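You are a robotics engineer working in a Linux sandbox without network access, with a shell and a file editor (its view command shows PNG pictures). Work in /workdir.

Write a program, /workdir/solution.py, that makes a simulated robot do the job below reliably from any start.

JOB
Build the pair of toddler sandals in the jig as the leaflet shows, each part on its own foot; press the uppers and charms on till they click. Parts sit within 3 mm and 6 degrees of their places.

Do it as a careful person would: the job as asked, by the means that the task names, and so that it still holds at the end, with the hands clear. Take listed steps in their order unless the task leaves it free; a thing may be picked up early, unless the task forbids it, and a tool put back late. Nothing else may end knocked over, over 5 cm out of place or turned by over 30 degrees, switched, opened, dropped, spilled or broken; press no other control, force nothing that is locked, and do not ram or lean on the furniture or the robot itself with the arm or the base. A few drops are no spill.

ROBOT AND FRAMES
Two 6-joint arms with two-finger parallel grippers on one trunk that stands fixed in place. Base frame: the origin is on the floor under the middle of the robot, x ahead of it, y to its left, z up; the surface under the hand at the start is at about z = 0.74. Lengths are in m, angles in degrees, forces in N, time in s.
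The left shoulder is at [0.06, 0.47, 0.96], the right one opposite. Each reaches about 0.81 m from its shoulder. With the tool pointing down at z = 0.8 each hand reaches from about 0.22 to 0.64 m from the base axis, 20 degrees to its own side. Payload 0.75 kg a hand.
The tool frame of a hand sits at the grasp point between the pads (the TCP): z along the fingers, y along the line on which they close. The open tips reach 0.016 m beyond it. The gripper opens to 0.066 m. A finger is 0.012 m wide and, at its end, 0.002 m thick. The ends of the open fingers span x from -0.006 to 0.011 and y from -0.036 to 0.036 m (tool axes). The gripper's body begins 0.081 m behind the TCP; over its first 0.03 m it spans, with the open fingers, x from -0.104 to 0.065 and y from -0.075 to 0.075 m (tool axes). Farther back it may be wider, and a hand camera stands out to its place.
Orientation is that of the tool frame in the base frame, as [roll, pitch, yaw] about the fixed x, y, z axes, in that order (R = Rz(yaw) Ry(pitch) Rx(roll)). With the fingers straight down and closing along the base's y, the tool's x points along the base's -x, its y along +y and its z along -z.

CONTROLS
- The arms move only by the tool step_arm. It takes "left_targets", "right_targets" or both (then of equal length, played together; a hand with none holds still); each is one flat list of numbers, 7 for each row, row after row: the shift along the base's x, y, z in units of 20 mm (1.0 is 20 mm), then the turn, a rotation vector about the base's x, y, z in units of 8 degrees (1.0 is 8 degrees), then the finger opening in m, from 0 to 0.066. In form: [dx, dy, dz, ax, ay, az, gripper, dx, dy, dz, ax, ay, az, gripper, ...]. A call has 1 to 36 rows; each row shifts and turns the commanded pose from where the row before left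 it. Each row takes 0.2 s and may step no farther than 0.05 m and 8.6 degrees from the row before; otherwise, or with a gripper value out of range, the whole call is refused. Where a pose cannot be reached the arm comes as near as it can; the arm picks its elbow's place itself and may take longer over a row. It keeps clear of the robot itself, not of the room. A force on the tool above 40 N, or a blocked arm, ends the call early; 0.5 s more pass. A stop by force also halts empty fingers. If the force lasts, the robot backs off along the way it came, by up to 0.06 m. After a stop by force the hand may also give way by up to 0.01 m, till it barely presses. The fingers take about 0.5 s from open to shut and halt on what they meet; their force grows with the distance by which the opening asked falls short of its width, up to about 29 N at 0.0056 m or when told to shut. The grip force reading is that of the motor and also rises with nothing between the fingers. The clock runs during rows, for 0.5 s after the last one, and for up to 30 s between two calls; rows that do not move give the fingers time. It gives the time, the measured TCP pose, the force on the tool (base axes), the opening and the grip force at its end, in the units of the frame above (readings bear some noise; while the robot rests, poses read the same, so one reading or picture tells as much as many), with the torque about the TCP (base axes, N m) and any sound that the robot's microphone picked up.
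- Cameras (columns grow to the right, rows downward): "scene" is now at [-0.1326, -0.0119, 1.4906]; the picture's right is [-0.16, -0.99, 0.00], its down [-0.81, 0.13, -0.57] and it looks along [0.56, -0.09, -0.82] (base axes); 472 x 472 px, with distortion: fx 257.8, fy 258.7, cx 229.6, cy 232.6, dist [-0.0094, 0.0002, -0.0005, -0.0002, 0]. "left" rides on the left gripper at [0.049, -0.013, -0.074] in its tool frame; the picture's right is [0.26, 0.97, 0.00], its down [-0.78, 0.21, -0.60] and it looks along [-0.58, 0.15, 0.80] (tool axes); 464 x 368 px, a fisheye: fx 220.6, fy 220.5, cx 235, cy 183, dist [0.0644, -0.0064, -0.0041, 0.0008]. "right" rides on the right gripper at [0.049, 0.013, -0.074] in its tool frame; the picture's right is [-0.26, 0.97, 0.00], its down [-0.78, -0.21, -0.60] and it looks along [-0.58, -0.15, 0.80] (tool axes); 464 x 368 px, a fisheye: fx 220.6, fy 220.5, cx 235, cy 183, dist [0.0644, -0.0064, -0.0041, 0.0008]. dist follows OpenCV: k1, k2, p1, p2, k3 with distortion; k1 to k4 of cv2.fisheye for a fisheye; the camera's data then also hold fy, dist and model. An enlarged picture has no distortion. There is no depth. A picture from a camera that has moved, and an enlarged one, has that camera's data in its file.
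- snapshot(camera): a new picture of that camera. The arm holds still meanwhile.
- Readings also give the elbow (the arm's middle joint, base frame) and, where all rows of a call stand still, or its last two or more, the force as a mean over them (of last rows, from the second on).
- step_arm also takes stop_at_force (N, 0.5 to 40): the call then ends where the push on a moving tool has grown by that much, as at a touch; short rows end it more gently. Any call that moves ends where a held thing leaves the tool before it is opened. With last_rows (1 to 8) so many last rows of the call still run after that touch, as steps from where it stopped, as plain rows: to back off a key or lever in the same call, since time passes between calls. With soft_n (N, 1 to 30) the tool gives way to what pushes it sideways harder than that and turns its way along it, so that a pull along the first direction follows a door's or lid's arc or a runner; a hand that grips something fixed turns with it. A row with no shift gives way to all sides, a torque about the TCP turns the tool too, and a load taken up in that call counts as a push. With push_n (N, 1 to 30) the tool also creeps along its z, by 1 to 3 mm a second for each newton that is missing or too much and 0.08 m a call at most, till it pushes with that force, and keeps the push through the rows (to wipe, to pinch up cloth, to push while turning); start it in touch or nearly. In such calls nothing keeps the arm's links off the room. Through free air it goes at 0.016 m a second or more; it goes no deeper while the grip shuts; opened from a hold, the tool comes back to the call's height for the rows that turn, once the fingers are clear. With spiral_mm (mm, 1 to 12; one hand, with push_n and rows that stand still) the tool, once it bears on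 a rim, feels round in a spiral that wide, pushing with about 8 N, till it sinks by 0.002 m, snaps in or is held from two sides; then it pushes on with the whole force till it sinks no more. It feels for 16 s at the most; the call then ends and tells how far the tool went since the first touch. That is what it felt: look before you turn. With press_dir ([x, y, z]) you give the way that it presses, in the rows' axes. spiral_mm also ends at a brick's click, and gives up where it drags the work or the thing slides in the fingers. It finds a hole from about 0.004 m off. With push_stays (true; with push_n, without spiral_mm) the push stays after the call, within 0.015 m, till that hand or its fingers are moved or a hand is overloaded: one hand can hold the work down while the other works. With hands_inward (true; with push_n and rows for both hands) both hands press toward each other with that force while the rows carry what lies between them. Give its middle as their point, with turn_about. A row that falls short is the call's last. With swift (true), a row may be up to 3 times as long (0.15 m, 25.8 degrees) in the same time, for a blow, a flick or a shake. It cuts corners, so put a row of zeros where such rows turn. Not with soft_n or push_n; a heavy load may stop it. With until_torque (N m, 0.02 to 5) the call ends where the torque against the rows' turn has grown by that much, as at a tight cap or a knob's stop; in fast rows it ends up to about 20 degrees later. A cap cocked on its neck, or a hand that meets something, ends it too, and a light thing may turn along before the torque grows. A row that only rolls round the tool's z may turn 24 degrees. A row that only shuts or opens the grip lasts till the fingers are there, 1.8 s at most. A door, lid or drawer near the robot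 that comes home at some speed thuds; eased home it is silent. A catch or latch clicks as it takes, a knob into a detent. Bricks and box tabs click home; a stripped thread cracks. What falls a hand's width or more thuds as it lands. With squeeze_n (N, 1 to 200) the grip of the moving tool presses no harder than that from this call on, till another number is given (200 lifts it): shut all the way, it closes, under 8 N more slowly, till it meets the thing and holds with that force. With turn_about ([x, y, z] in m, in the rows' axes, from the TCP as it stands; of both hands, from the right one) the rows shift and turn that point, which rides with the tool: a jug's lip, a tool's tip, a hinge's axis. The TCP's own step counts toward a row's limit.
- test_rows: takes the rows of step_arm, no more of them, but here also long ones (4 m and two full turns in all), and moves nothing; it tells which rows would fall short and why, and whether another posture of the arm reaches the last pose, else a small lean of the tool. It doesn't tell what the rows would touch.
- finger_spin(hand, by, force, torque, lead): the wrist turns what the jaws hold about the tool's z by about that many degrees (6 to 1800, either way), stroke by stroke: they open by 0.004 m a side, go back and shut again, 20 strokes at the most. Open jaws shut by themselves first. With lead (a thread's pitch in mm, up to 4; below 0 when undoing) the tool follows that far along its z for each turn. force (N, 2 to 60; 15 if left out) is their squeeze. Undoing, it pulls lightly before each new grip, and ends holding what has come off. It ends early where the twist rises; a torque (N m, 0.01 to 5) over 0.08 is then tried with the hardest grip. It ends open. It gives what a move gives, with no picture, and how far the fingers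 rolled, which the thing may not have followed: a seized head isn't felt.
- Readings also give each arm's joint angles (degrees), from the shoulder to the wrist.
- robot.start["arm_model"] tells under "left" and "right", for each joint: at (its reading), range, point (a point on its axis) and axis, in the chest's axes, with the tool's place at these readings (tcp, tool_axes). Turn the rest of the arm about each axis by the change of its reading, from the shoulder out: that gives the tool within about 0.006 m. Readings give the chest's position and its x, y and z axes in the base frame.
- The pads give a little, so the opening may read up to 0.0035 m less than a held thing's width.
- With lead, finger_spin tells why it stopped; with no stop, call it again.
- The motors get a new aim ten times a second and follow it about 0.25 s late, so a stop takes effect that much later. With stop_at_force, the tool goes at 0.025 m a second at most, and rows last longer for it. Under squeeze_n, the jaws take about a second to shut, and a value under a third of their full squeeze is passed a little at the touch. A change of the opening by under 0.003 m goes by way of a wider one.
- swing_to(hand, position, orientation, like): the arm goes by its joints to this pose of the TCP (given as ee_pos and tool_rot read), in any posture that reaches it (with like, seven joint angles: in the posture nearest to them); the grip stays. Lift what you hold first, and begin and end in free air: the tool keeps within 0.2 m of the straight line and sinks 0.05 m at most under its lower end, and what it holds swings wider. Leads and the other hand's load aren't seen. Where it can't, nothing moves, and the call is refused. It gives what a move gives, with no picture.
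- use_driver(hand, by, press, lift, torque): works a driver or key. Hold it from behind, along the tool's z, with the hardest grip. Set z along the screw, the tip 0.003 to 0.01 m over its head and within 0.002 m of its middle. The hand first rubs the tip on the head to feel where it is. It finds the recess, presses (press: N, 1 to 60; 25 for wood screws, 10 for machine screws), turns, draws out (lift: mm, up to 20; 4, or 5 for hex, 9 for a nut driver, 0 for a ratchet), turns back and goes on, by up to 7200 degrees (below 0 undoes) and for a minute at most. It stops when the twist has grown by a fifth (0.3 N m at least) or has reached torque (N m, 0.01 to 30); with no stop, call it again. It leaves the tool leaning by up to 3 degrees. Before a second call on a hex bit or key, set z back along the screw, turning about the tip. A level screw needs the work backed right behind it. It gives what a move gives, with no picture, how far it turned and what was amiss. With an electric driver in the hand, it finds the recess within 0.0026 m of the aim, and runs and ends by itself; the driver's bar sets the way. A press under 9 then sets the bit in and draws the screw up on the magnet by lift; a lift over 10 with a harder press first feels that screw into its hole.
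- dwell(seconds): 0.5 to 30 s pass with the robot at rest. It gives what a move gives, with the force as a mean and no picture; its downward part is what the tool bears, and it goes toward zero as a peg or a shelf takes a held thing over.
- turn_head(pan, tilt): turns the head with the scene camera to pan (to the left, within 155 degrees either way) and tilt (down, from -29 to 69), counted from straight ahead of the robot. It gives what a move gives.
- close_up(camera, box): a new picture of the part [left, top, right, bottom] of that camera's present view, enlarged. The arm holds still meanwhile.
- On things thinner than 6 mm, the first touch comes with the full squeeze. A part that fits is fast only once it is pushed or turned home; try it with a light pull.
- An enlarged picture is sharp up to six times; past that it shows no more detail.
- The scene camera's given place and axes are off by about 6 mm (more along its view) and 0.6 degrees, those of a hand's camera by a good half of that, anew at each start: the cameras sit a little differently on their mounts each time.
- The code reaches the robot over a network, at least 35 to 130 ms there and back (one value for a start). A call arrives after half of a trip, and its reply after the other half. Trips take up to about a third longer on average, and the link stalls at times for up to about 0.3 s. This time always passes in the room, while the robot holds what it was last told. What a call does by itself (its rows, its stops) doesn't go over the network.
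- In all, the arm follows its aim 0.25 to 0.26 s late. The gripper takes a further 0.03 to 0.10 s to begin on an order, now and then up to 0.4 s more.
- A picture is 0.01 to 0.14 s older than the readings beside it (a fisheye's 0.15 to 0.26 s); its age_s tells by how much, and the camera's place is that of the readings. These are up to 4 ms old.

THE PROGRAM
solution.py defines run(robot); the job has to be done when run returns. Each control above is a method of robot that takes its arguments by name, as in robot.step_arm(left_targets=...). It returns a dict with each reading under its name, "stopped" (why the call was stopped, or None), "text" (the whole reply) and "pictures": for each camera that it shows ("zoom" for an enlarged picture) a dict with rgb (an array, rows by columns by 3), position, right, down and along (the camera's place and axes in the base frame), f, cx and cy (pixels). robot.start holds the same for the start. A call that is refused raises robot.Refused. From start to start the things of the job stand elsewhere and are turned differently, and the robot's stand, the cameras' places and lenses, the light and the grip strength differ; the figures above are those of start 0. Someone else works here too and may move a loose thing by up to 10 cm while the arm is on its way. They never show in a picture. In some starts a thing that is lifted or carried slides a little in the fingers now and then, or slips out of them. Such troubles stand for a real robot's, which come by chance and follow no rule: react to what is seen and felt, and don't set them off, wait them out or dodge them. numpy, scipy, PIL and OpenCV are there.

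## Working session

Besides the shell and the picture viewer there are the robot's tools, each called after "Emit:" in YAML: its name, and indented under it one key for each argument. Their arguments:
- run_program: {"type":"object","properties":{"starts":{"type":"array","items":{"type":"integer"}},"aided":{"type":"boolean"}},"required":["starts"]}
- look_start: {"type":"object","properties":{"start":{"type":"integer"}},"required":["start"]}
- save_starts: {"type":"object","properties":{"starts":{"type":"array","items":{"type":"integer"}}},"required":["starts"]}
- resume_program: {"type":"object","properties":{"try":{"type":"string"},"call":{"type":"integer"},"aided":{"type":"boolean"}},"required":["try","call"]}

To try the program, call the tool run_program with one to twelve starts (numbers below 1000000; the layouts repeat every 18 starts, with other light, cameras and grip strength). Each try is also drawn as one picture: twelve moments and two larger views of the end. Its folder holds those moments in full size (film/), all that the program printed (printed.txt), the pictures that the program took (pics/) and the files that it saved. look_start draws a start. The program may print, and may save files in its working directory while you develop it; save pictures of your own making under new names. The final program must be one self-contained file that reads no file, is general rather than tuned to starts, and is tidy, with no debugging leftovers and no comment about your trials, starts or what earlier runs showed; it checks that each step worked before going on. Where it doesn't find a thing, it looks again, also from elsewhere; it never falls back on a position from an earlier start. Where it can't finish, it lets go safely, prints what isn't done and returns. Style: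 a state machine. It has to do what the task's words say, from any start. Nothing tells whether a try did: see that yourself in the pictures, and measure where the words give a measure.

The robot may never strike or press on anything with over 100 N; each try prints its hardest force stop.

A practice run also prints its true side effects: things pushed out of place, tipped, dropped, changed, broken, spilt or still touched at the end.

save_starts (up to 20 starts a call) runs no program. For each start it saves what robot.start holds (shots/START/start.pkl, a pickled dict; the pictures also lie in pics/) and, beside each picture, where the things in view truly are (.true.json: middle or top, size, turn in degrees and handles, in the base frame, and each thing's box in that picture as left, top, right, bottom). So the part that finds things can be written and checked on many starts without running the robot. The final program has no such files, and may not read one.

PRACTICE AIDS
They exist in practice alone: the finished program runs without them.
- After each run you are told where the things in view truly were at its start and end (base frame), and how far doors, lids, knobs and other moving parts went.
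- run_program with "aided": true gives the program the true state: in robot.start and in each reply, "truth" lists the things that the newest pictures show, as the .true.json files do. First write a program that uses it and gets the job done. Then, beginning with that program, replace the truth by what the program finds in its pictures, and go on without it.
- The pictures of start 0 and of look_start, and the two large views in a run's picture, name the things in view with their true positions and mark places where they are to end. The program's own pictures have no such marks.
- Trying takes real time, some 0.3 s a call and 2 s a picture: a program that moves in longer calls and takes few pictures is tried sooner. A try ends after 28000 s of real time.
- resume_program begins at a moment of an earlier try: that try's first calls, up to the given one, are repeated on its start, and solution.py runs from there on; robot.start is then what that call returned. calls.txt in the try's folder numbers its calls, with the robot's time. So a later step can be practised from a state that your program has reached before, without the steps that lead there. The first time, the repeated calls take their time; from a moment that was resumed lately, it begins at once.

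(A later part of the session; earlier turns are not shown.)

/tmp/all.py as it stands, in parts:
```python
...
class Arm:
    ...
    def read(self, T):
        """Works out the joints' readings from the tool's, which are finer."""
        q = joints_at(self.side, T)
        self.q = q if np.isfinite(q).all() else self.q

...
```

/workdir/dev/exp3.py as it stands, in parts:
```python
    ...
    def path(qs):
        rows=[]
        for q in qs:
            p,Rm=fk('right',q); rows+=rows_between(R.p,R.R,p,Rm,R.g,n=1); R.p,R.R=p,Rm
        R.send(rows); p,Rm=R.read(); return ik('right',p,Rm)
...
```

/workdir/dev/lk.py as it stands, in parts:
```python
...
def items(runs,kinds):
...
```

View /tmp/b.png

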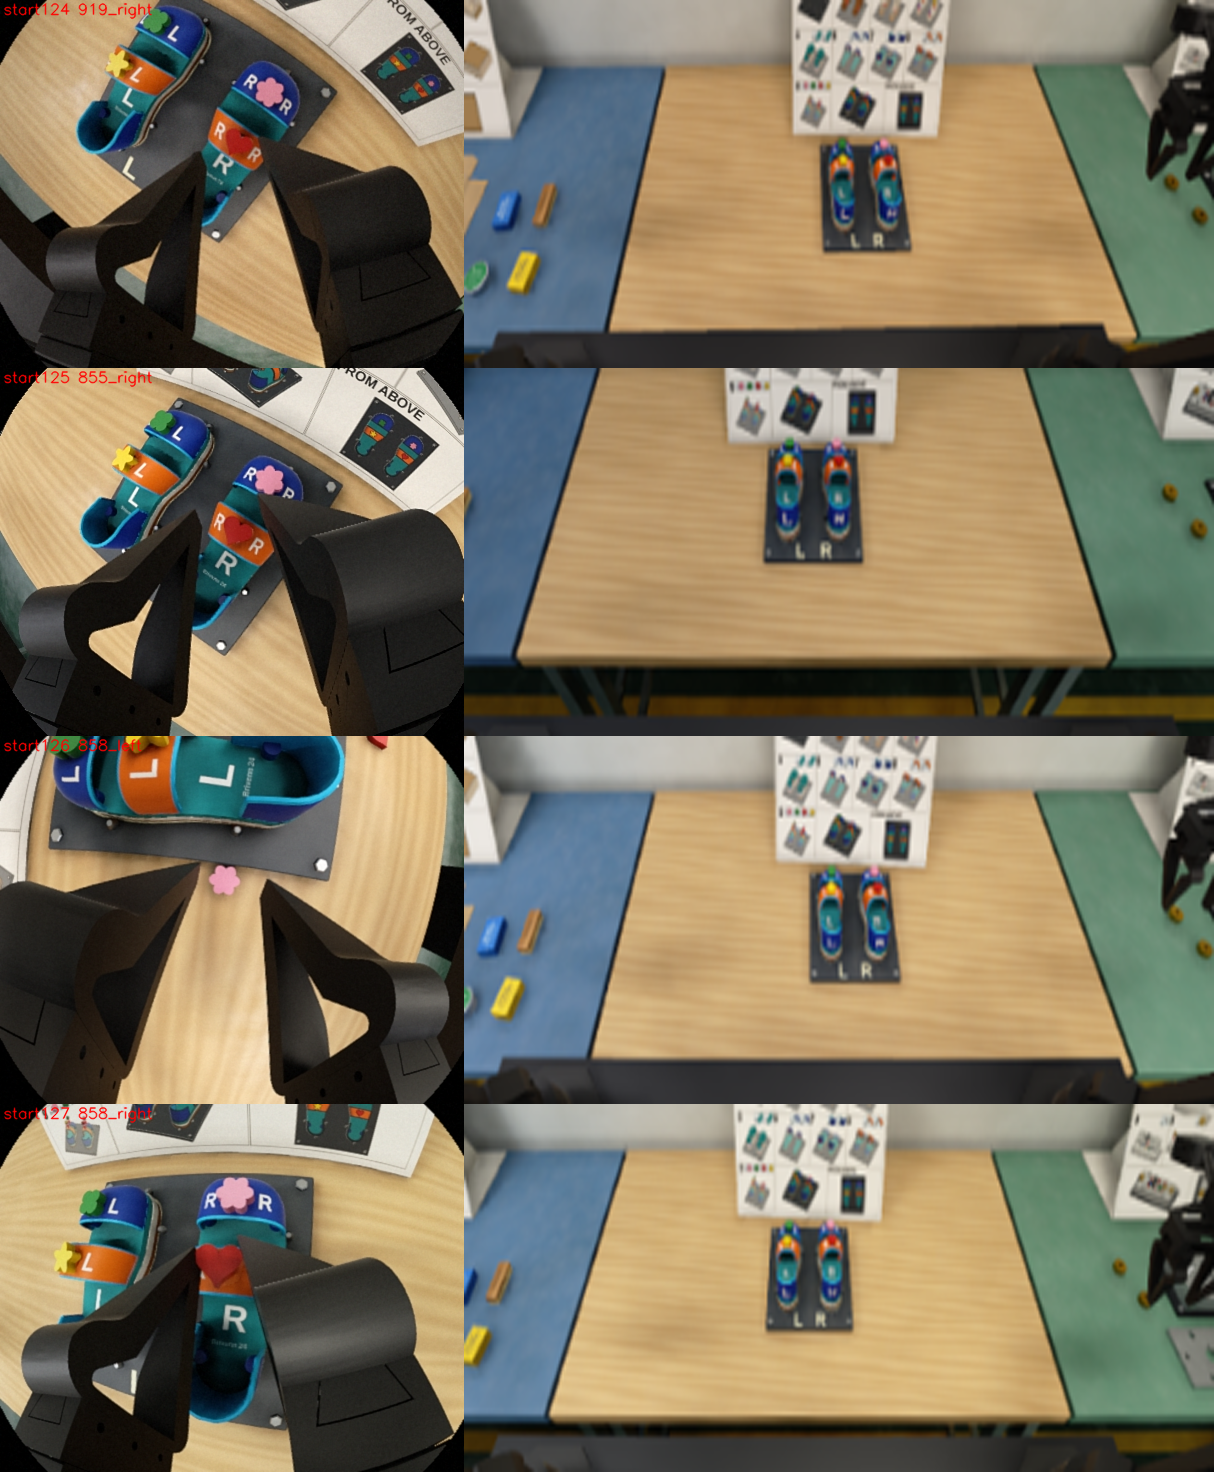

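View /tmp/c.png

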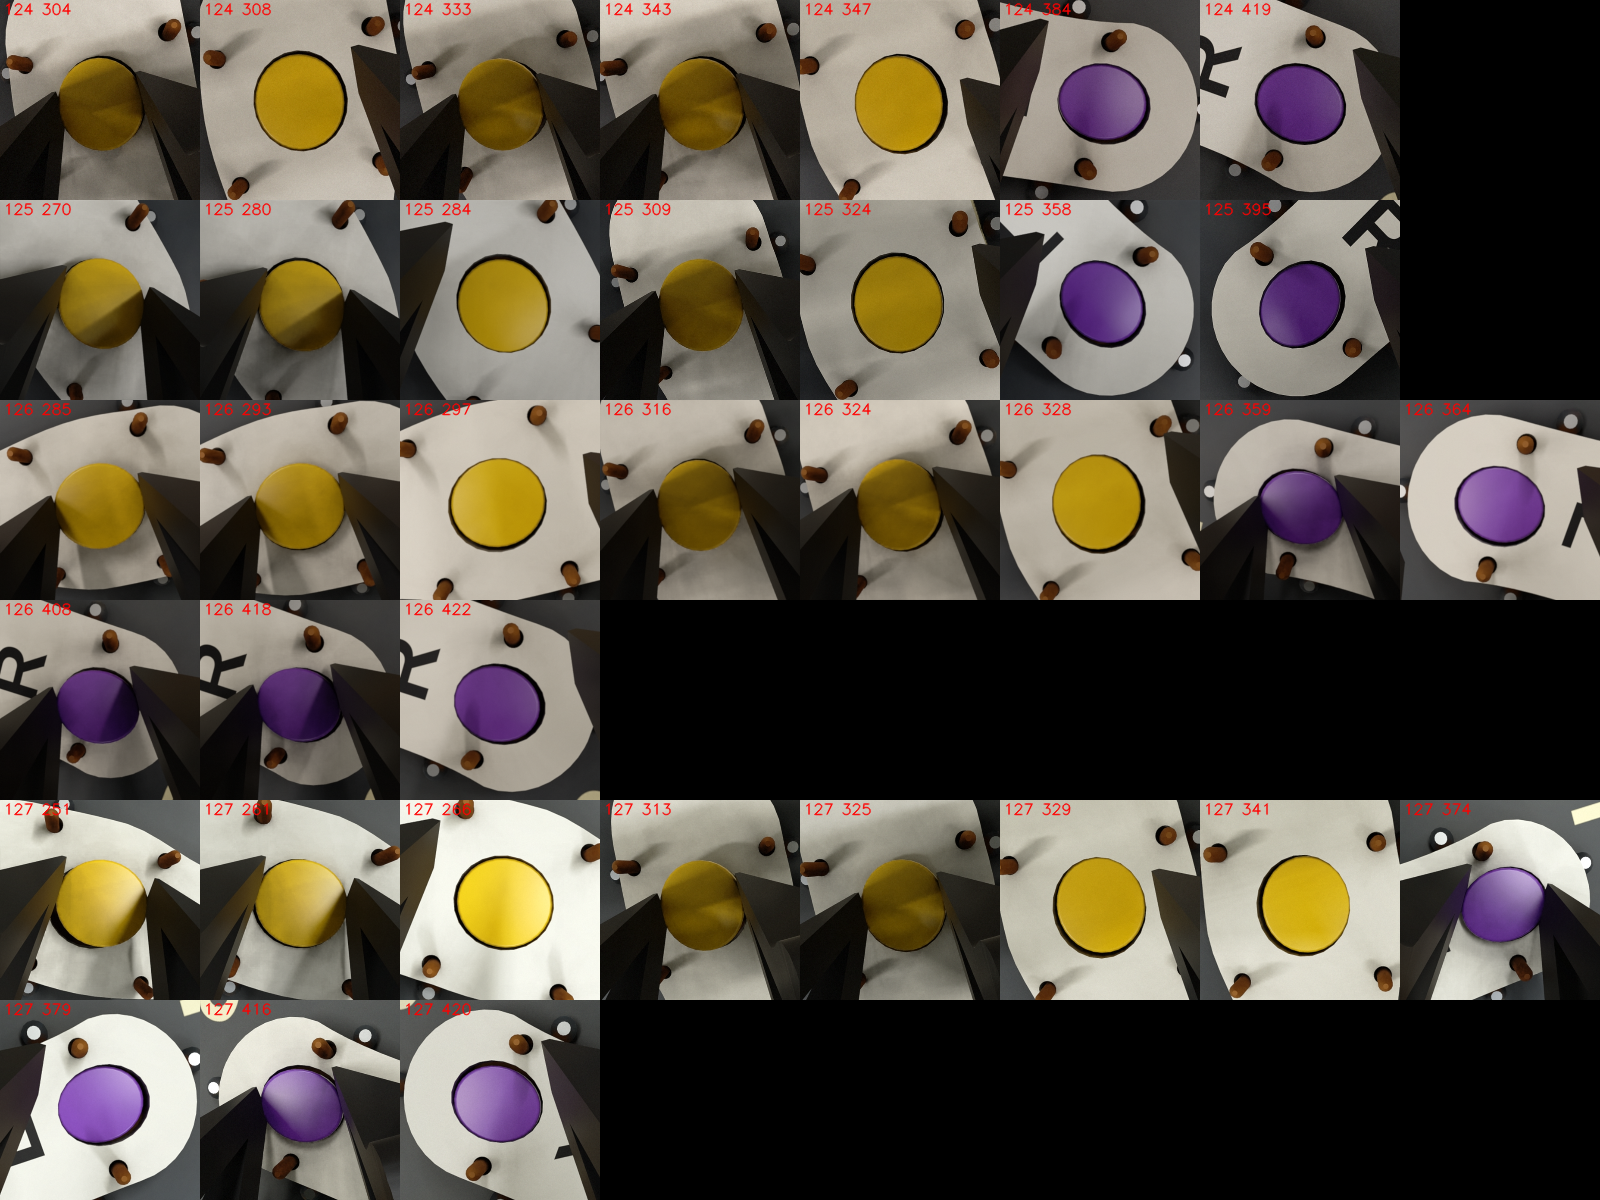

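View /workdir/runs/041_start127/film.png

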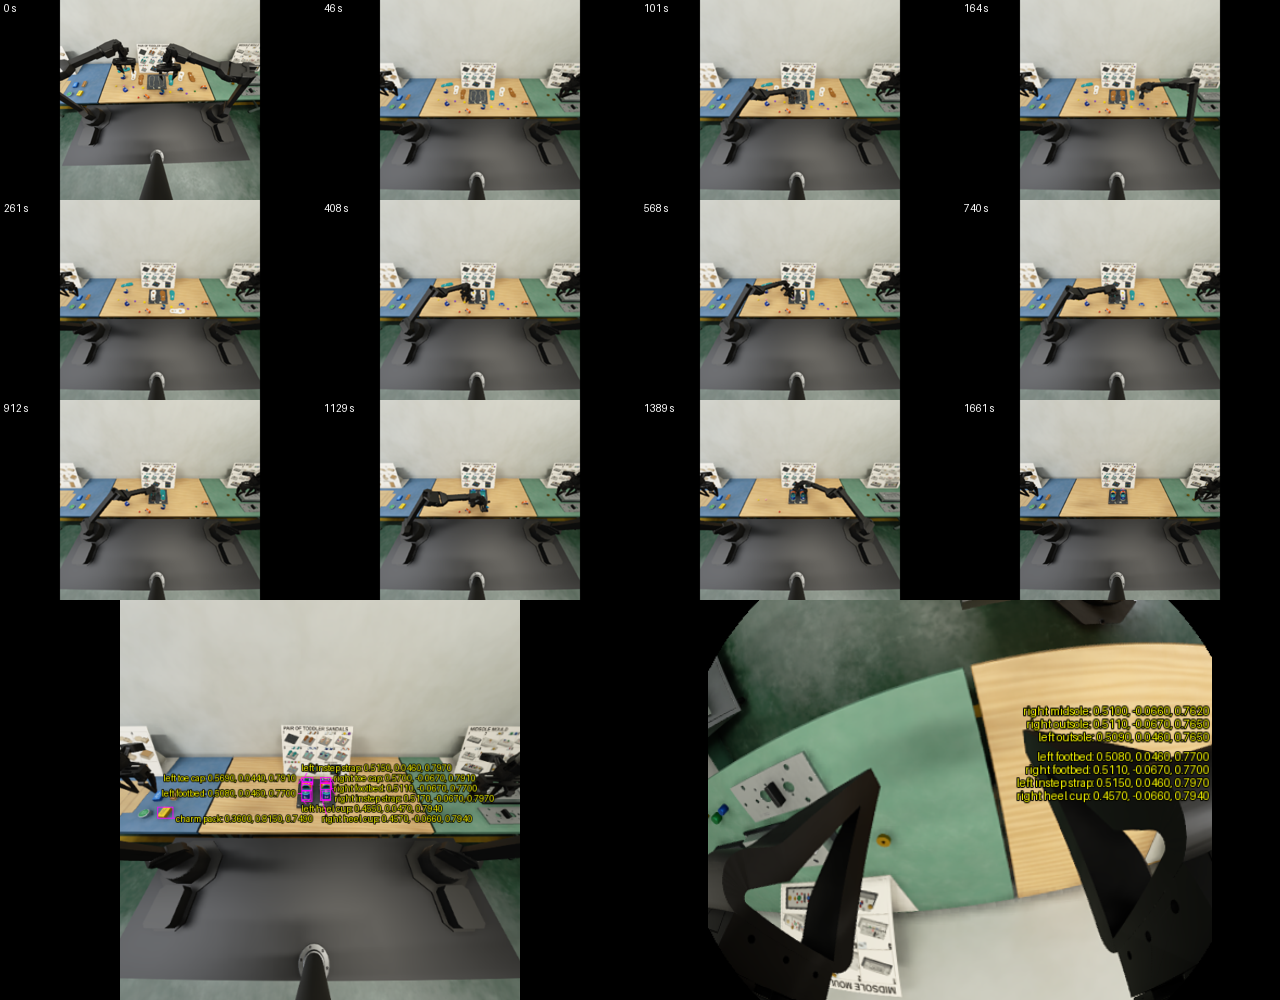

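```bash
cd /workdir && ls runs/041_start127/film runs/041_start127/pics | tail -50; grep -n "class Arm" -A230 src/*arm*.py | cut -d- -f3- | head -300; ls src
```

```text
790_zoom.json
790_zoom.png
798_left.json
798_left.png
799_zoom.json
799_zoom.png
801_left.json
801_left.png
802_zoom.json
802_zoom.png
809_left.json
809_left.png
810_zoom.json
810_zoom.png
813_left.json
813_left.png
814_zoom.json
814_zoom.png
816_left.json
816_left.png
817_zoom.json
817_zoom.png
825_left.json
825_left.png
826_zoom.json
826_zoom.png
828_left.json
828_left.png
829_zoom.json
829_zoom.png
839_left.json
839_left.png
840_zoom.json
840_zoom.png
843_right.json
843_right.png
844_zoom.json
844_zoom.png
846_right.json
846_right.png
847_zoom.json
847_zoom.png
855_right.json
855_right.png
856_zoom.json
856_zoom.png
858_right.json
858_right.png
859_zoom.json
859_zoom.png
41:class Arm:









0.0129 * self.side, -0.074), turn('z', 90 - 14.85 * self.side) @ turn('x', -36.65))
















- where the tool truly is


np.sum(((q - self.looked_at) / 35) ** 2))













 e[:6]











 keep[-1] ** 2)

5 * d)) / 1e-5 for d in np.eye(24)]).T






 gain @ (before - covariance) @ gain.T


- its camera














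 1)
 side)
 side, centre + side].tolist()))



















- moving

















 self.command[:3, 3]) / 0.02 / n, spin / 8 / n, self.opening]] * n














 SAG * pull + way * friction + self.lag




1]) > 0.7 and np.abs(steps).max() < 90):

1, 1)


1:] * 3 + [tool_at(self.side, self.command_for(path[-1], 0))], swift)













 tool)[:3, 3] * (1, 1, height_counts), gap(T, tool)[1] * MM])








 self.q), -0.25, 0.25)






 T)[2, 3]














force
1, 1) if way is None else way









 before) / 0.03, -1, 1)) for before, q in zip(path, path[1:])]















10_geometry.py
20_mesh.py
30_shapes.py
40_vision.py
45_find.py
50_kinematics.py
60_bench.py
70_arm.py
80_plan.py
90_job.py
params.json
```

```bash
cd /workdir && cat src/70_arm.py; cat src/50_kinematics.py; ls runs/041_start127/film
```

```text
# ---------------------------------------------------------------- one arm

WIDEST = 0.066
HOVER = 0.06  # the height from which a hand comes straight down to a thing
SAG = np.array([0, 1.6, 0.64, 0.5, 0.45, 0])  # degrees by which gravity pulls each joint off its command
FRICTION = np.array([0.33, 0.42, 0.37, 0.1, 0.07, 0.15])  # degrees by which each joint trails its command
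SHOULDER_FRICTION = 0.38  # what the shoulder's load adds to that
STIFFNESS = np.array([200, 270, 230, 60, 120, 25])  # N m to the radian
# what the readings don't tell: the joints' zeros, the arm's stand, the tool's seat and an error that varies with posture
DRIFT = spread(0.9, 0.9, 0.25, 0.25)
UNKNOWNS = np.r_[np.full(6, 1.2), spread(6, 3, 0.15, 0.15), spread(1, 1, 0.3, 0.3), DRIFT]


def read_pose(reply, hand):
    return pose(reply[hand + '_ee_pos'], Rotation.from_euler('xyz', reply[hand + '_tool_rot'], degrees=True).as_matrix())


class Mishap(Exception):
    """A move ended early: the hand met something or lost its load."""


class OutOfReach(Mishap):
    """A move asks for a pose that the arm can't take."""


class Ear:
    """Keeps count of the snaps that hold. A pop is a snap that comes undone."""

    def __init__(self):
        self.holding, self.clicked = 0, False

    def listen(self, reply):
        for sound in re.findall('snap|click|pop', str(reply.get('heard'))):
            self.holding += -1 if sound == 'pop' else 1
            self.clicked |= sound != 'pop'
        return reply


class Arm:
    """Moves a hand to true poses. Each picture of its camera teaches it how far its readings are off."""

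    def __init__(self, robot, hand, ear):
        self.robot, self.hand, self.side, self.ear = robot, hand, SIDES[hand], ear
        self.take(robot.start)
        self.opening = WIDEST
        self.command = read_pose(robot.start, hand)
        self.gain = None
        self.stated_mount = inverse(self.command) @ Picture(robot.start['pictures'][hand]).stated
        self.mount = pose((0.0485, -0.0129 * self.side, -0.074), turn('z', 90 - 14.85 * self.side) @ turn('x', -36.65))
        self.errors, self.covariance, self.looked_at = np.zeros(24), np.diag(UNKNOWNS ** 2), self.q
        self.lag = np.zeros(6)
        self.held, self.hold, self.hold_doubt, self.parked = None, None, None, False

    def take(self, reply):
        self.reply = self.ear.listen(reply)
        self.q = np.delete(reply[self.hand + '_joint angles'], 2)
        self.read(read_pose(reply, self.hand))
        self.width = reply[self.hand + '_width']
        self.force = np.array(reply[self.hand + '_wrist_force'])

    def read(self, T):
        """Works out the joints' readings from the tool's, which are finer."""
        q = joints_at(self.side, T)
        self.q = q if np.isfinite(q).all() else self.q

    # -- where the tool truly is

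    def _memory(self, q):
        return np.exp(-np.sum(((q - self.looked_at) / 35) ** 2))

    def true_at(self, q, errors=None):
        e = self.errors if errors is None else errors
        return twist(e[6:12]) @ tool_at(self.side, q + e[:6]) @ twist(e[12:18] + self._memory(q) * e[18:])

    def tool(self):
        return self.true_at(self.q)

    def joints_for(self, T):
        """The readings at which the tool is truly at T."""
        e = self.errors
        q = self.looked_at
        for _ in range(3):
            q = joints_at(self.side, inverse(twist(e[6:12])) @ T @ inverse(twist(e[12:18] + self._memory(q) * e[18:]))) - e[:6]
        return q

    def reaches(self, T):
        """Tells whether the tool can get to a pose and rise from it."""
        return all(leeway(self.joints_for(above(T, height))) > 2.5 for height in (0, HOVER))

    def expect(self):
        """Carries the estimate over to the present posture; gives the tool's pose, its slopes and its covariance."""
        keep = np.r_[np.ones(18), np.full(6, self._memory(self.q))]
        self.errors, self.looked_at = self.errors * keep, self.q
        self.covariance = self.covariance * np.outer(keep, keep)
        self.covariance[18:, 18:] += np.diag(DRIFT ** 2) * (1.1 - keep[-1] ** 2)
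        T = self.tool()
        slopes = np.array([untwist(inverse(T) @ self.true_at(self.q, self.errors + 1e-5 * d)) / 1e-5 for d in np.eye(24)]).T
        return T, slopes, slopes @ self.covariance @ slopes.T

    def learn(self, expected, seen, covariance):
        T, slopes, before = expected
        gain = self.covariance @ slopes.T @ np.linalg.inv(before)
        self.errors = self.errors + gain @ untwist(inverse(T) @ seen)
        self.covariance = self.covariance - gain @ (before - covariance) @ gain.T
        self.errors[18:] += untwist(inverse(self.tool()) @ seen)

    # -- its camera

    def snapshot(self):
        time.sleep(0.5)  # a picture is older than the readings
        data = self.ear.listen(self.robot.snapshot(camera=self.hand))['pictures'][self.hand]
        if self.gain is None:
            self.gain = wood_gain(data['rgb'])
        picture = Picture(data, self.gain)
        picture.mount = self.mount
        self.read(picture.stated @ inverse(self.stated_mount))
        MOVES.append(dict(hand=self.hand, late=self.q))  #LOG
        return picture

    def zoom(self, view, eye, point, half):
        """An enlarged picture of what lies within `half` of a point, taken where `view` was."""
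        side = min(half * view.sharpness(eye, point), view.size[1] / 2 - 1)
        centre = np.clip(view.where(eye, point), side, view.size - side)
        reply = self.ear.listen(self.robot.close_up(camera=self.hand, box=np.r_[centre - side, centre + side].tolist()))
        picture = Picture(reply['pictures']['zoom'], view.gain)
        picture.mount = self.mount @ inverse(view.stated) @ picture.stated
        return picture

    def fingers(self):
        return Body(fingers_mesh(self.width), np.eye(4), carried=True, mute=True)

    def calibrate(self):
        """Finds how the camera sits on the hand, from the fingers at two openings."""
        camera, doubt = self.mount, np.diag(spread(3, 3, 0.3, 0.3) ** 2)
        for opening in (WIDEST, 0.012):
            self.grip(opening)
            picture = self.snapshot()
            picture.mount = np.eye(4)
            fingers = Body(fingers_mesh(self.width), np.eye(4))
            camera, doubt = fit([picture], camera, doubt, [fingers], (16, 10, 6, 4, 2.5), spacing=3)
            print('calibrate', self.hand, self.width, fingers.support, untwist(inverse(self.mount) @ camera) * [1e3, 1e3, 1e3, 57.3, 57.3, 57.3])  #LOG
        self.mount = camera

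    # -- moving

    def swing(self, T):
        """Goes to a pose by the robot's own means, which also sets the command to a known value."""
        angles = Rotation.from_matrix(T[:3, :3]).as_euler('xyz', degrees=True)
        self.take(self.robot.swing_to(hand=self.hand, position=T[:3, 3].tolist(), orientation=angles.tolist(),
                                      like=np.insert(joints_at(self.side, T), 2, 0).tolist()))
        self.command = T

    def send(self, commands, swift=False, **options):
        """Steps the command through some poses."""
        if not np.isfinite(commands).all():
            raise OutOfReach('a pose is out of reach')
        rows, scale = [], 3 if swift else 1
        for T in commands:
            distance, angle = gap(self.command, T)
            n = int(max(distance / 0.048, angle / 8.3) / scale) + 1
            spin = np.degrees(Rotation.from_matrix(T[:3, :3] @ self.command[:3, :3].T).as_rotvec())
            rows += [np.r_[(T[:3, 3] - self.command[:3, 3]) / 0.02 / n, spin / 8 / n, self.opening]] * n
            self.command = T
        if swift:
            options['swift'] = True
        for first in range(0, len(rows), 36):
            self.take(self.robot.step_arm(**{self.hand + '_targets': np.ravel(rows[first:first + 36]).tolist()}, **options))
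            short = any('out of reach' in key for key in self.reply)
            if self.reply['stopped'] or short:  # the robot has then changed its command
                self.command = tool_at(self.side, self.command_for(self.q, 0))
                raise Mishap(self.reply['stopped']) if self.reply['stopped'] else OutOfReach('the arm fell short')

    def command_for(self, q, way):
        """The command that brings the joints to q when they get there in the given directions."""
        pull = levers(q)
        friction = FRICTION + SHOULDER_FRICTION * np.abs(pull) * (np.arange(6) == 1)
        return q - SAG * pull + way * friction + self.lag

    def follow(self, path, swift=False):
        """Goes through some sets of joint readings, and ends on a command that lets no joint creep on."""
        steps = np.diff([self.q, *path], axis=0)
        if not (leeway(path[-1]) > 0.7 and np.abs(steps).max() < 90):
            raise OutOfReach('a joint would pass its end')
        ways = np.clip(steps / 0.03, -1, 1)
        start = self.q  #LOG
        commands = [tool_at(self.side, self.command_for(q, way)) for q, way in zip(path, ways)]
        self.send(commands + commands[-1:] * 3 + [tool_at(self.side, self.command_for(path[-1], 0))], swift)
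        MOVES.append(dict(hand=self.hand, start=start, path=np.array(path), ways=ways, end=self.q, force=self.force, lag=self.lag, t=self.reply['time']))  #LOG

    def line(self, T, step=0.012):
        """Takes the tool straight to a pose, slowing down at the end."""
        start = self.tool()
        distance, angle = gap(start, T)
        n = int(max(distance / step, angle / 6)) + 2
        shares = np.linspace(0, 1, n + 1)[1:]
        self.follow([self.joints_for(blend(start, T, s)) for s in (shares + np.sin(shares * np.pi / 2)) / 2])

    def miss(self, T, height_counts=0.5):
        """How far the tool is off a pose; a degree counts as a millimetre."""
        tool = self.tool()
        return np.linalg.norm(np.r_[(T - tool)[:3, 3] * (1, 1, height_counts), gap(T, tool)[1] * MM])

    def settle(self, T, tolerance, height_counts=0.5):
        """Goes to a pose in free air, and corrects what the joints' friction leaves of the way."""
        self.line(T)
        misses = [self.miss(T) / MM]  #LOG
        for slack in (1, 1.3, 1.6, 2):
            if self.miss(T, height_counts) < slack * tolerance:
                break
            self.lag = np.clip(self.lag + 0.4 * (self.joints_for(T) - self.q), -0.25, 0.25)
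            self.line(T)
            misses.append(self.miss(T) / MM)  #LOG
        print('      settle', np.array(misses))  #LOG

    def over(self, T):
        """How far the tool is above a pose."""
        return (self.tool() - T)[2, 3]

    def lower(self, T, stride):
        """Goes down to a pose a stride at a time, and ends early where the tool doesn't follow."""
        start = self.over(T)
        for height in np.linspace(start, 0, int(max(start, 0) / stride) + 2)[1:]:
            self.line(above(T, height), step=0.004)
            if self.over(T) > height + 0.003:
                break

    def rise(self, height):
        self.line(above(self.tool(), height), step=0.015)

    def bearing(self, q, force, way=None):
        """The command at which the tool bears straight down with about this force on what it touches at the readings q."""
        torque = np.degrees(jacobian(self.side, q)[2]) * -force
        way = np.clip(torque, -1, 1) if way is None else way
        return tool_at(self.side, self.command_for(q, way) + np.degrees(torque / STIFFNESS))

    def press(self, force):
        T = self.bearing(self.q, force)
        self.send([blend(self.command, T, 0.5), T, T])

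    def rub(self, poses, force, until=None):
        """Draws the tool through some poses, bearing on what it touches, at most till a test holds."""
        path = [self.q] + [self.joints_for(T) for T in poses]
        commands = [self.bearing(q, force, np.clip((q - before) / 0.03, -1, 1)) for before, q in zip(path, path[1:])]
        stretch = 6 if until else len(commands)
        for first in range(0, len(commands), stretch):
            self.send(commands[first:first + stretch])
            if until and until():
                break

    def wiggle(self, centre, radius, force, until=None):
        """Feels round a pose, at the tool's present height, in a spiral out and in again."""
        t = np.linspace(0, 1, 36)
        spiral = radius * np.sin(np.pi * t) * np.array([np.cos(7 * np.pi * t), np.sin(7 * np.pi * t), 0 * t])
        self.rub([shifted(centre, shift + UP * self.over(centre)) for shift in spiral.T], force, until)

    def grip(self, opening, squeeze=200):
        self.opening = float(np.clip(opening, 0, WIDEST))
        self.send([self.command], squeeze_n=squeeze)


# ---------------------------------------------------------------- kinematics
# Joint angles are in degrees: waist, shoulder, elbow, forearm roll, wrist pitch, wrist roll.

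SIDES = {'left': 1, 'right': -1}
UPPER_ARM, FOREARM, HAND, CRANK = 0.30594, 0.300, 0.1998, 11.31
SHOULDER = np.array([0.06, 0.47, 0.96])
JOINT_ENDS = np.array([(-175, -104, 15, -175, 3, -175), (175, 72, 178, 175, 126, 175)])


def tool_at(side, q):
    waist = turn('z', -side * q[0])
    forearm = waist @ turn('y', q[1] + q[2])
    R = forearm @ turn('z', -side * q[3]) @ turn('y', q[4]) @ turn('z', -side * q[5])
    upper_arm = waist @ turn('y', q[1] + CRANK)
    return pose(SHOULDER * (1, side, 1) + UPPER_ARM * upper_arm[:, 2] + FOREARM * forearm[:, 2] + HAND * R[:, 2], R)


def joints_at(side, T):
    """Joint angles for one tool pose or an array of them; not a number where a pose is out of reach."""
    R = T[..., :3, :3]
    x, y, z = np.moveaxis(T[..., :3, 3] - HAND * R[..., 2] - SHOULDER * (1, side, 1), -1, 0)
    cosine = (x * x + y * y + z * z - UPPER_ARM ** 2 - FOREARM ** 2) / (2 * UPPER_ARM * FOREARM)
    bend = np.arccos(np.where(np.abs(cosine) <= 1, cosine, np.nan))
    waist = np.arctan2(y, x)
    lean = np.arctan2(np.hypot(x, y), z) - np.arctan2(FOREARM * np.sin(bend), UPPER_ARM + FOREARM * np.cos(bend))
    cw, sw, cp, sp = (f(a)[..., None] for a in (waist, lean + bend) for f in (np.cos, np.sin))
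    ahead, across = cw * R[..., 0, :] + sw * R[..., 1, :], cw * R[..., 1, :] - sw * R[..., 0, :]
    under, along = cp * ahead - sp * R[..., 2, :], sp * ahead + cp * R[..., 2, :]
    q = [-side * waist, lean, bend, -side * np.arctan2(across[..., 2], under[..., 2]),
         np.arccos(np.clip(along[..., 2], -1, 1)), -side * np.arctan2(along[..., 1], -along[..., 0])]
    return np.degrees(np.stack(q, -1)) + (0, -CRANK, CRANK, 0, 0, 0)


def leeway(q):
    """How far the joint that is nearest to one of its ends stays from it."""
    return np.minimum(q - JOINT_ENDS[0], JOINT_ENDS[1] - q).min()


def levers(q):
    """The pull of gravity on each joint, about 1 at its greatest."""
    s1, s2, s3, s4 = np.sin(np.radians([q[1] + CRANK, q[1] + q[2], q[3], q[4]]))
    c2, c3, c4 = np.cos(np.radians([q[1] + q[2], q[3], q[4]]))
    elbow = 0.88 * s2 + 0.12 * (s2 * c4 + c2 * s4 * c3)
    return np.array([0, 0.62 * s1 + 0.38 * elbow, elbow, -s2 * s4 * s3, s2 * c4 * c3 + c2 * s4, 0])


def jacobian(side, q):
    """Shift (m) and turn (rad) of the tool, in the base's axes, for a degree of each joint."""
    T = tool_at(side, q)
    columns = []
    for step in np.eye(6) * 0.01:
        moved = tool_at(side, q + step)
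        columns.append(np.r_[moved[:3, 3] - T[:3, 3], untwist(moved @ inverse(T))[3:]] / 0.01)
    return np.array(columns).T
00_0s.png
01_46s.png
02_101s.png
03_164s.png
04_261s.png
05_408s.png
06_568s.png
07_740s.png
08_912s.png
09_1129s.png
10_1389s.png
11_1661s.png
```

```bash
cd /workdir && cat runs/041_start127/pics/858_right.json; echo; ls runs/041_start127/film; for f in runs/041_start127/film/*.json; do echo $f; done | tail -5; grep -n "swing_to" runs/041_start127/calls.txt; head -5 runs/041_start127/calls.txt; sed -n 1,400p src/90_job.py | sed -n 295,435p
```

```text
{"position": [0.4968, -0.0809, 0.9294], "right": [0.1493, -0.9728, -0.1769], "down": [-0.987, -0.1359, -0.0857], "along": [0.0593, 0.1874, -0.9805], "f": 220.6, "cx": 235.0, "cy": 183.0, "fy": 220.5, "dist": [0.0644, -0.0064, -0.0041, 0.0008], "model": "fisheye", "age_s": 0.207}
00_0s.png
01_46s.png
02_101s.png
03_164s.png
04_261s.png
05_408s.png
06_568s.png
07_740s.png
08_912s.png
09_1129s.png
10_1389s.png
11_1661s.png
runs/041_start127/film/*.json
1:1 1.7 s swing_to
6:6 6.7 s swing_to
7:7 8.6 s swing_to
12:12 13.4 s swing_to
719:719 1401.9 s swing_to
1 1.7 s swing_to
2 2.5 s step_arm
3 3.0 s snapshot
4 4.3 s step_arm
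5 4.8 s snapshot
        if part.state == 'loose' and part.misses > 1 and self.clears([part.T], 0.006):  # another part may hide it
            return self.approach
        self.leg = plan_righting(self.bench, self.arms, part) if part.toppled() else Route(self.bench, self.arms, part).first_leg()
        self.log('CHOOSE', part.name, self.leg and self.leg.route)  #LOG
        return self.approach if self.leg else self.choose if part.state == 'placed' else self.make_way

    def make_way(self):
        """There is no way for the part. Where loose parts are to blame, one of them is laid elsewhere first."""
        part = self.part
        if part.toppled():
            stops = [part.T]
        else:
            leg = Route(self.bench, self.arms, part, ignored=self.bench.loose()).first_leg()
            stops = leg.stops if leg else []
        if stops and self.clears(stops, 0.02):
            return self.approach
        return self.lose if part.kind in UPPERS else self.drag

    # -- states: finding a part again

    def lose(self):
        """The part isn't where or as it was thought to be. When that happens again, it may have fallen."""
        part = self.part
        if part.state == 'placed':
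            return self.choose
        part.misses += 1
        part.T, part.fallen = None, part.fallen or part.misses > 1
        return self.search

    def search(self):
        bench, part = self.bench, self.part
        for arm in self.arms:
            self.park(arm)
        tiles = bench.tiles()
        bench.refresh(tiles)
        self.log('SEARCH missing', [p.name for p in self.bench.parts if p.T is None])  #LOG
        if part is None or part.T is not None and not (part.fallen and part.misses % 2):
            return self.choose
        part.T = None  # from afar a part that lies on another may seem to lie on the table
        self.spots = [point for tile, _ in tiles for point in bench.traces(tile, bench.eye, part)]
        self.spots += [part.last_seen] * (part.last_seen is not None)
        if part.misses > 2 or not self.spots:
            self.spots += [np.array([x, y, TABLE]) for y in np.linspace(-0.5, 0.5, 6) for x in (0.32, 0.55)]
        part.misses += 1
        return self.scout

    def scout(self):
        """Looks from close by for a part that may have fallen over, or onto something."""
        bench, part = self.bench, self.part
        if not self.spots:
            return self.choose
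        self.log('SCOUT', part.name, self.spots[0], len(self.spots))  #LOG
        if not self.peek(self.spots.pop(0)):
            return self.scout
        arm, radius = self.arm, part.mesh.radius
        (view, *_), eye = self.look(arm)
        for point in bench.traces(view, eye, part):
            picture = view if part.kind in SOLES else arm.zoom(view, eye, point, 1.7 * radius + 0.015)
            if part.kind in CUSHIONS and part.faults < 12 and self.found_in_hole(picture, eye, point):
                return self.inspect if self.peek(self.part.middle()) else self.choose
            others = bench.screens(point, 2 * radius + 0.04) + [arm.fingers()]
            body = identify(picture, eye, *part.shape, point, 0.01 + 0.7 * radius, others, Terrain(bench))
            self.log_scout(picture, eye, point, body)  #LOG
            twins = [p.middle() for p in bench.known() if p.kind == part.kind]
            if (body and body.score > max(0.55, 0.7 - 0.05 * part.misses)
                    and all(np.linalg.norm(body.middle() - twin) > 0.4 * radius for twin in twins)):
                part.T, part.askew, part.fallen, part.examined = body.T, body.askew, True, False
                return self.choose
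        return self.scout

    def found_in_hole(self, picture, eye, point):
        """Tells whether the lost cushion has fallen into its own hole, or into that of its twin, whose place it then takes."""
        part = self.part
        for twin in self.bench.parts:
            seat = self.bench.seat(twin) if twin.kind == part.kind and twin.state == 'loose' else None
            if seat is not None and np.linalg.norm((point - seat[:3, 3])[:2]) < 0.04 and overlap(picture, eye, part.kind, seat)[0] > 0.6:
                part.T, part.fallen = twin.T, twin.fallen
                twin.T, twin.state, twin.last_seen, self.part = seat, 'placed', seat[:3, 3], twin
                return True
        return False

    def drag(self):
        """Draws a flat part that no grasp reaches nearer, under the fingertips."""
        part, plan = self.part, plan_drag(self.bench, self.arms, self.part)
        planned = part.T
        if not self.reach(plan, TOUCHING):
            return self.approach if self.clears([part.T], 0.05) else self.lose
        arm, tool, pull = plan
        self.look(arm, part)
        if part.support > 0.4 and gap(planned, part.T)[0] < 0.008:
            self.stroke(part.T @ inverse(planned) @ tool, pull, 5)
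            arm.rise(HOVER)
        part.T = None
        return self.search

    def stroke(self, tool, move, force):
        """Sets the fingertips on something at a pose, and makes a move (in the room's axes) while they bear on it."""
        arm = self.arm
        arm.settle(above(tool, 0.008), 1.2 * MM)
        arm.lower(tool, 0.005)
        arm.press(force)
        self.log('stroke', arm.force, (arm.tool() - tool)[:3, 3] / MM)  #LOG
        start = arm.tool()
        arm.rub([blend(start, move @ start, min(share, 1)) for share in np.linspace(0, 1.2, 19)[1:]], force)
        self.log('stroked', arm.force, (arm.tool() - tool)[:3, 3] / MM, yaw_of(arm.tool() @ inverse(start)), yaw_of(move))  #LOG
```

```bash
cd /workdir; nproc; python3 - <<'E'
import os,glob,time,collections
g=collections.defaultdict(list)
for d in sorted(glob.glob('runs/*')):
    g[os.path.basename(d)[:3]].append(d)
for k,v in list(g.items())[-24:]:
    out=[]
    for d in v:
        try:
            c=open(d+'/calls.txt').read().strip().split('\n')
            t=os.path.getmtime(d+'/calls.txt'); 
            out.append((d.split('start')[1],len(c),time.strftime('%H:%M',time.gmtime(t))))
        except Exception as e: out.append(str(e)[:20])
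    print(k,out)
E
cat dev/mk.py; sed -n 1,60p dev/replay.py; ls dev; sed -n 690,775p runs/041_start127/calls.txt | awk '{printf "%s %.1f %s; ", $1, $2-p, substr($4,1,4); p=$2} END {print ""}'
```

```text
2
018 [('3', 339, '00:00')]
019 [('3', 430, '00:00')]
020 [('2', 936, '00:00'), ('4', 901, '00:00'), ('5', 948, '00:00'), ('7', 797, '00:00')]
021 [('3', 559, '00:00')]
022 [('3', 461, '00:00')]
023 [('3', 415, '00:00')]
024 [('10', 829, '00:00'), ('11', 1064, '00:00'), ('8', 831, '00:00'), ('9', 696, '00:00')]
025 [('12', 365, '00:00'), ('13', 824, '00:00'), ('14', 890, '00:00'), ('15', 1364, '00:00')]
026 [('0', 552, '00:00'), ('1', 707, '00:00'), ('16', 650, '00:00'), ('17', 504, '00:00')]
027 [('18', 660, '00:00'), ('21', 646, '00:00'), ('24', 869, '00:00'), ('34', 814, '00:00')]
028 [('36', 733, '00:00'), ('37', 1225, '00:00'), ('39', 726, '00:00'), ('42', 891, '00:00')]
029 [('10', 630, '00:00'), ('12', 629, '00:00'), ('37', 569, '00:00'), ('39', 328, '00:00')]
030 [('30', 1142, '00:00'), ('33', 572, '00:00'), ('35', 436, '00:00'), ('52', 756, '00:00')]
031 [('19', 830, '00:00'), ('29', 811, '00:00'), ('51', 945, '00:00'), ('53', 898, '00:00')]
032 [('19', 659, '00:00'), ('20', 725, '00:00'), ('22', 650, '00:00'), ('27', 779, '00:00')]
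033 [('108', 727, '00:00'), ('109', 813, '00:00'), ('110', 772, '00:00'), ('111', 1173, '00:00')]
034 [('111', 428, '00:00')]
035 [('111', 444, '00:00')]
036 [('111', 412, '00:00')]
037 [('112', 816, '00:00'), ('113', 728, '00:00'), ('114', 895, '00:00'), ('115', 861, '00:00')]
038 [('116', 1123, '00:00'), ('117', 755, '00:00'), ('118', 833, '00:00'), ('119', 812, '00:00')]
039 [('120', 1012, '00:00'), ('121', 712, '00:00'), ('122', 1285, '00:00'), ('123', 723, '00:00')]
040 [('122', 338, '00:00')]
041 [('124', 857, '00:00'), ('125', 794, '00:00'), ('126', 866, '00:00'), ('127', 840, '00:00')]
import sys,glob,json,numpy as np
# usage: mk.py upto extra files or =code lines...
upto=int(sys.argv[1])
txt=''.join(open(f).read() for f in sorted(glob.glob('/workdir/src/[0-9]*.py')) if int(f.split('/')[-1][:2])<=upto)
P=json.load(open('/workdir/src/params.json'))
txt=txt.replace('#PARAMS','S = {k: np.array(v, float) for k, v in '+repr(P)+'.items()}')
for f in sys.argv[2:]: txt+='\n\n'+(f[1:]+'\n' if f[0]=='=' else open(f).read())
open('/workdir/solution.py','w').write(txt)
compile(txt,'solution.py','exec')
# replay.py RUN [back-off picture numbers] : runs the program's vision on a try's own pictures, with an ideal arm
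import sys
exec(open('/workdir/dev/lib.py').read())
exec(open('/workdir/dev/harness.py').read().split('LIMIT=2300')[0]); LIMIT=9e9; STOP_AFTER=ORDER=None
RUN=sys.argv[1]; BACK=set(map(int,sys.argv[2:])); os.makedirs(f'/workdir/runs/{RUN}/replay',exist_ok=True); os.chdir(f'/workdir/runs/{RUN}/replay')
FILES=sorted(glob.glob(f'/workdir/runs/{RUN}/pics/*.png'),key=lambda f:int(f.split('/')[-1].split('_')[0]))
num=lambda f:int(f.split('/')[-1].split('_')[0]); cam=lambda f:f.split('_')[-1][:-4]
time.sleep=lambda t:None
class End(Exception): pass
class Fake:
    class Refused(Exception): pass
    def __init__(s):
        s.queue=[f for f in FILES if num(f) and num(f) not in set(map(int,os.environ.get('SKIP','').split()))]; s.calls=0; s.time=0; s.truth=None
        s.start=dict(pictures={cam(f):load(f) for f in FILES if not num(f)})
    def turn_head(s,**k): return {}
    def next(s,camera,zoom):
        while s.queue:
            f=s.queue[0]; d=load(f); head=d['position'][2]>1.4
            if cam(f)==('zoom' if zoom else camera) and head==(camera=='scene'):
                s.queue.pop(0); s.calls=num(f); s.last=dict(pictures={cam(f):d}); return s.last
            if cam(f)=='zoom' and head: print('REPLAY skips',num(f)); s.queue.pop(0); continue
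            if camera=='scene' and zoom: return s.last
            raise End(f'wanted {camera} {zoom}, next is {f}')
        raise End('no more pictures')
    def snapshot(s,camera): return s.next(camera,False)
    def close_up(s,camera,box): return s.next(camera,True)
    def head_next(s): return s.queue and load(s.queue[0])['position'][2]>1.4
R=Fake(); NOMINAL={}
st0=pickle.load(open('/workdir/shots/0/start.pkl','rb'))
class Arm(Arm):
    def __init__(s,robot,hand,ear):
        T0=read_pose(st0,hand); m=inverse(T0)@Picture(st0['pictures'][hand]).stated
        T=Picture(robot.start['pictures'][hand]).stated@inverse(m)
        robot.start.update({hand+'_ee_pos':T[:3,3],hand+'_tool_rot':Rotation.from_matrix(T[:3,:3]).as_euler('xyz',degrees=True),hand+'_joint angles':st0[hand+'_joint angles'],hand+'_width':WIDEST,hand+'_wrist_force':[0,0,0],hand+'_grasp_force':0})
        super().__init__(robot,hand,ear)
    def swing(s,T): s.q=joints_at(s.side,T); s.command=T; s.width=s.width if s.held else s.opening
    def send(s,commands,swift=False,**k): pass
    def follow(s,path,swift=False):
        if not leeway(path[-1])>0.7: raise OutOfReach('a joint would pass its end')
        s.q=np.array(path[-1]); s.width=s.width if s.held else s.opening
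        if s.held and swift is False and R.head_next() and job.now=='grasp' or s.held and swift and R.head_next(): s.width=0; raise Mishap('replayed slip')
    def grip(s,opening,squeeze=200):
        s.opening=float(np.clip(opening,0,WIDEST)); s.width=job.leg.grasp.width-0.0003 if opening==0 else s.opening
    def press(s,force):
        if job.now=='press' and not s.ear.clicked: s.ear.clicked=True; s.ear.holding+=1
class RJob(DevJob):
    now=None
    def insert(s): return s.back_off if R.calls in BACK else DevJob.insert(s)
    def grasp(s): s.now='grasp'; r=DevJob.grasp(s); s.now=None; return r
    def press(s): s.now='press'; r=DevJob.press(s); s.now=None; return r
    def inspect(s):
        for a in s.arms: a.reply.setdefault(a.hand+'_ee_pos',[0,0,0])
        DevJob.dump(s); return DevJob.inspect(s)
    def log_look(s,arm,pictures,expected,eye,bodies,subject,blur):
        DevJob.log_look(s,arm,pictures,expected,eye,bodies,subject,blur); s.eye=eye
    def release(s):
        if s.leg.final and s.part.kind in CUSHIONS:
            o=s.bench.part('outsole',s.part.foot); c=o.mesh.cloud(0.7*MM)[0]; c=apply(o.T,c[c[:,2]>0.016])
            for w in (s.arm.width,s.leg.ajar):
                f=apply(s.eye,fingers_at(w)); d=np.linalg.norm(f[:,None]-c,axis=2); i,j=np.unravel_index(d.argmin(),d.shape)
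base.py
bundle.py
chk.py
chk2.py
chk3.py
data.py
ed.py
exp1.py
exp10.py
exp2.py
exp3.py
exp4.py
exp5.py
exp6.py
exp7.py
exp8.py
exp9.py
exp_a.py
exp_b.py
exp_c.py
exp_d.py
exp_drop.py
exp_e.py
exp_res.py
final_v1.py
final_v2.py
final_v3.py
fingerfit.py
harness.py
lay
lg.sh
lib.py
lk.py
mk.py
mont.py
order.py
params_b2.json
plot.py
replay.py
runbundle.py
runbundle2.py
sab1.py
src_bak1
src_bak10
src_bak11
src_bak12
src_bak13
src_bak14
src_bak15
src_bak2
src_bak3
src_bak4
src_bak5
src_bak6
src_bak7
src_bak8
src_bak9
st.py
survey.py
t_cush.py
t_cush2.py
t_cush3.py
t_fric.py
t_look.py
t_oval.py
t_oval2.py
t_oval3.py
t_oval4.py
t_oval5.py
t_oval6.py
t_oval7.py
t_oval8.py
t_oval9.py
t_plan.py
t_rescout.py
t_right.py
t_right2.py
t_rim.py
t_rim2.py
t_rim3.py
t_sandal.py
t_slide.py
t_state.py
t_survey.py
t_survey2.py
tidy.py
vc.py
vl.py
vp.py
690 1342.8 clos; 691 2.7 step; 692 0.6 snap; 693 0.1 clos; 694 1.9 step; 695 1.8 step; 696 1.8 step; 697 1.8 step; 698 2.0 step; 699 1.8 step; 700 1.0 step; 701 2.6 step; 702 4.7 step; 703 0.6 snap; 704 1.1 clos; 705 6.1 step; 706 0.6 snap; 707 1.5 clos; 708 4.7 step; 709 1.7 step; 710 1.8 step; 711 1.8 step; 712 2.2 step; 713 1.2 step; 714 2.1 step; 715 1.8 step; 716 4.1 step; 717 1.8 step; 718 2.3 step; 719 0.9 swin; 720 3.9 step; 721 0.6 snap; 722 1.1 clos; 723 7.9 step; 724 0.5 snap; 725 0.1 clos; 726 2.6 step; 727 0.6 snap; 728 0.1 clos; 729 1.8 step; 730 1.8 step; 731 2.0 step; 732 1.8 step; 733 1.0 step; 734 2.4 step; 735 4.3 step; 736 0.6 snap; 737 1.0 clos; 738 5.6 step; 739 0.6 snap; 740 1.7 clos; 741 5.6 step; 742 1.8 step; 743 2.2 step; 744 1.2 step; 745 1.0 step; 746 2.4 step; 747 0.5 snap; 748 1.3 clos; 749 10.3 step; 750 0.6 snap; 751 0.1 clos; 752 2.8 step; 753 0.6 snap; 754 0.1 clos; 755 1.9 step; 756 1.8 step; 757 1.8 step;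 758 2.0 step; 759 0.9 step; 760 2.4 step; 761 5.9 step; 762 0.6 snap; 763 1.1 clos; 764 5.5 step; 765 0.5 snap; 766 1.5 clos; 767 5.6 step; 768 1.8 step; 769 1.8 step; 770 1.8 step; 771 2.2 step; 772 1.2 step; 773 1.1 step; 774 1.5 step; 775 2.8 step; 
```

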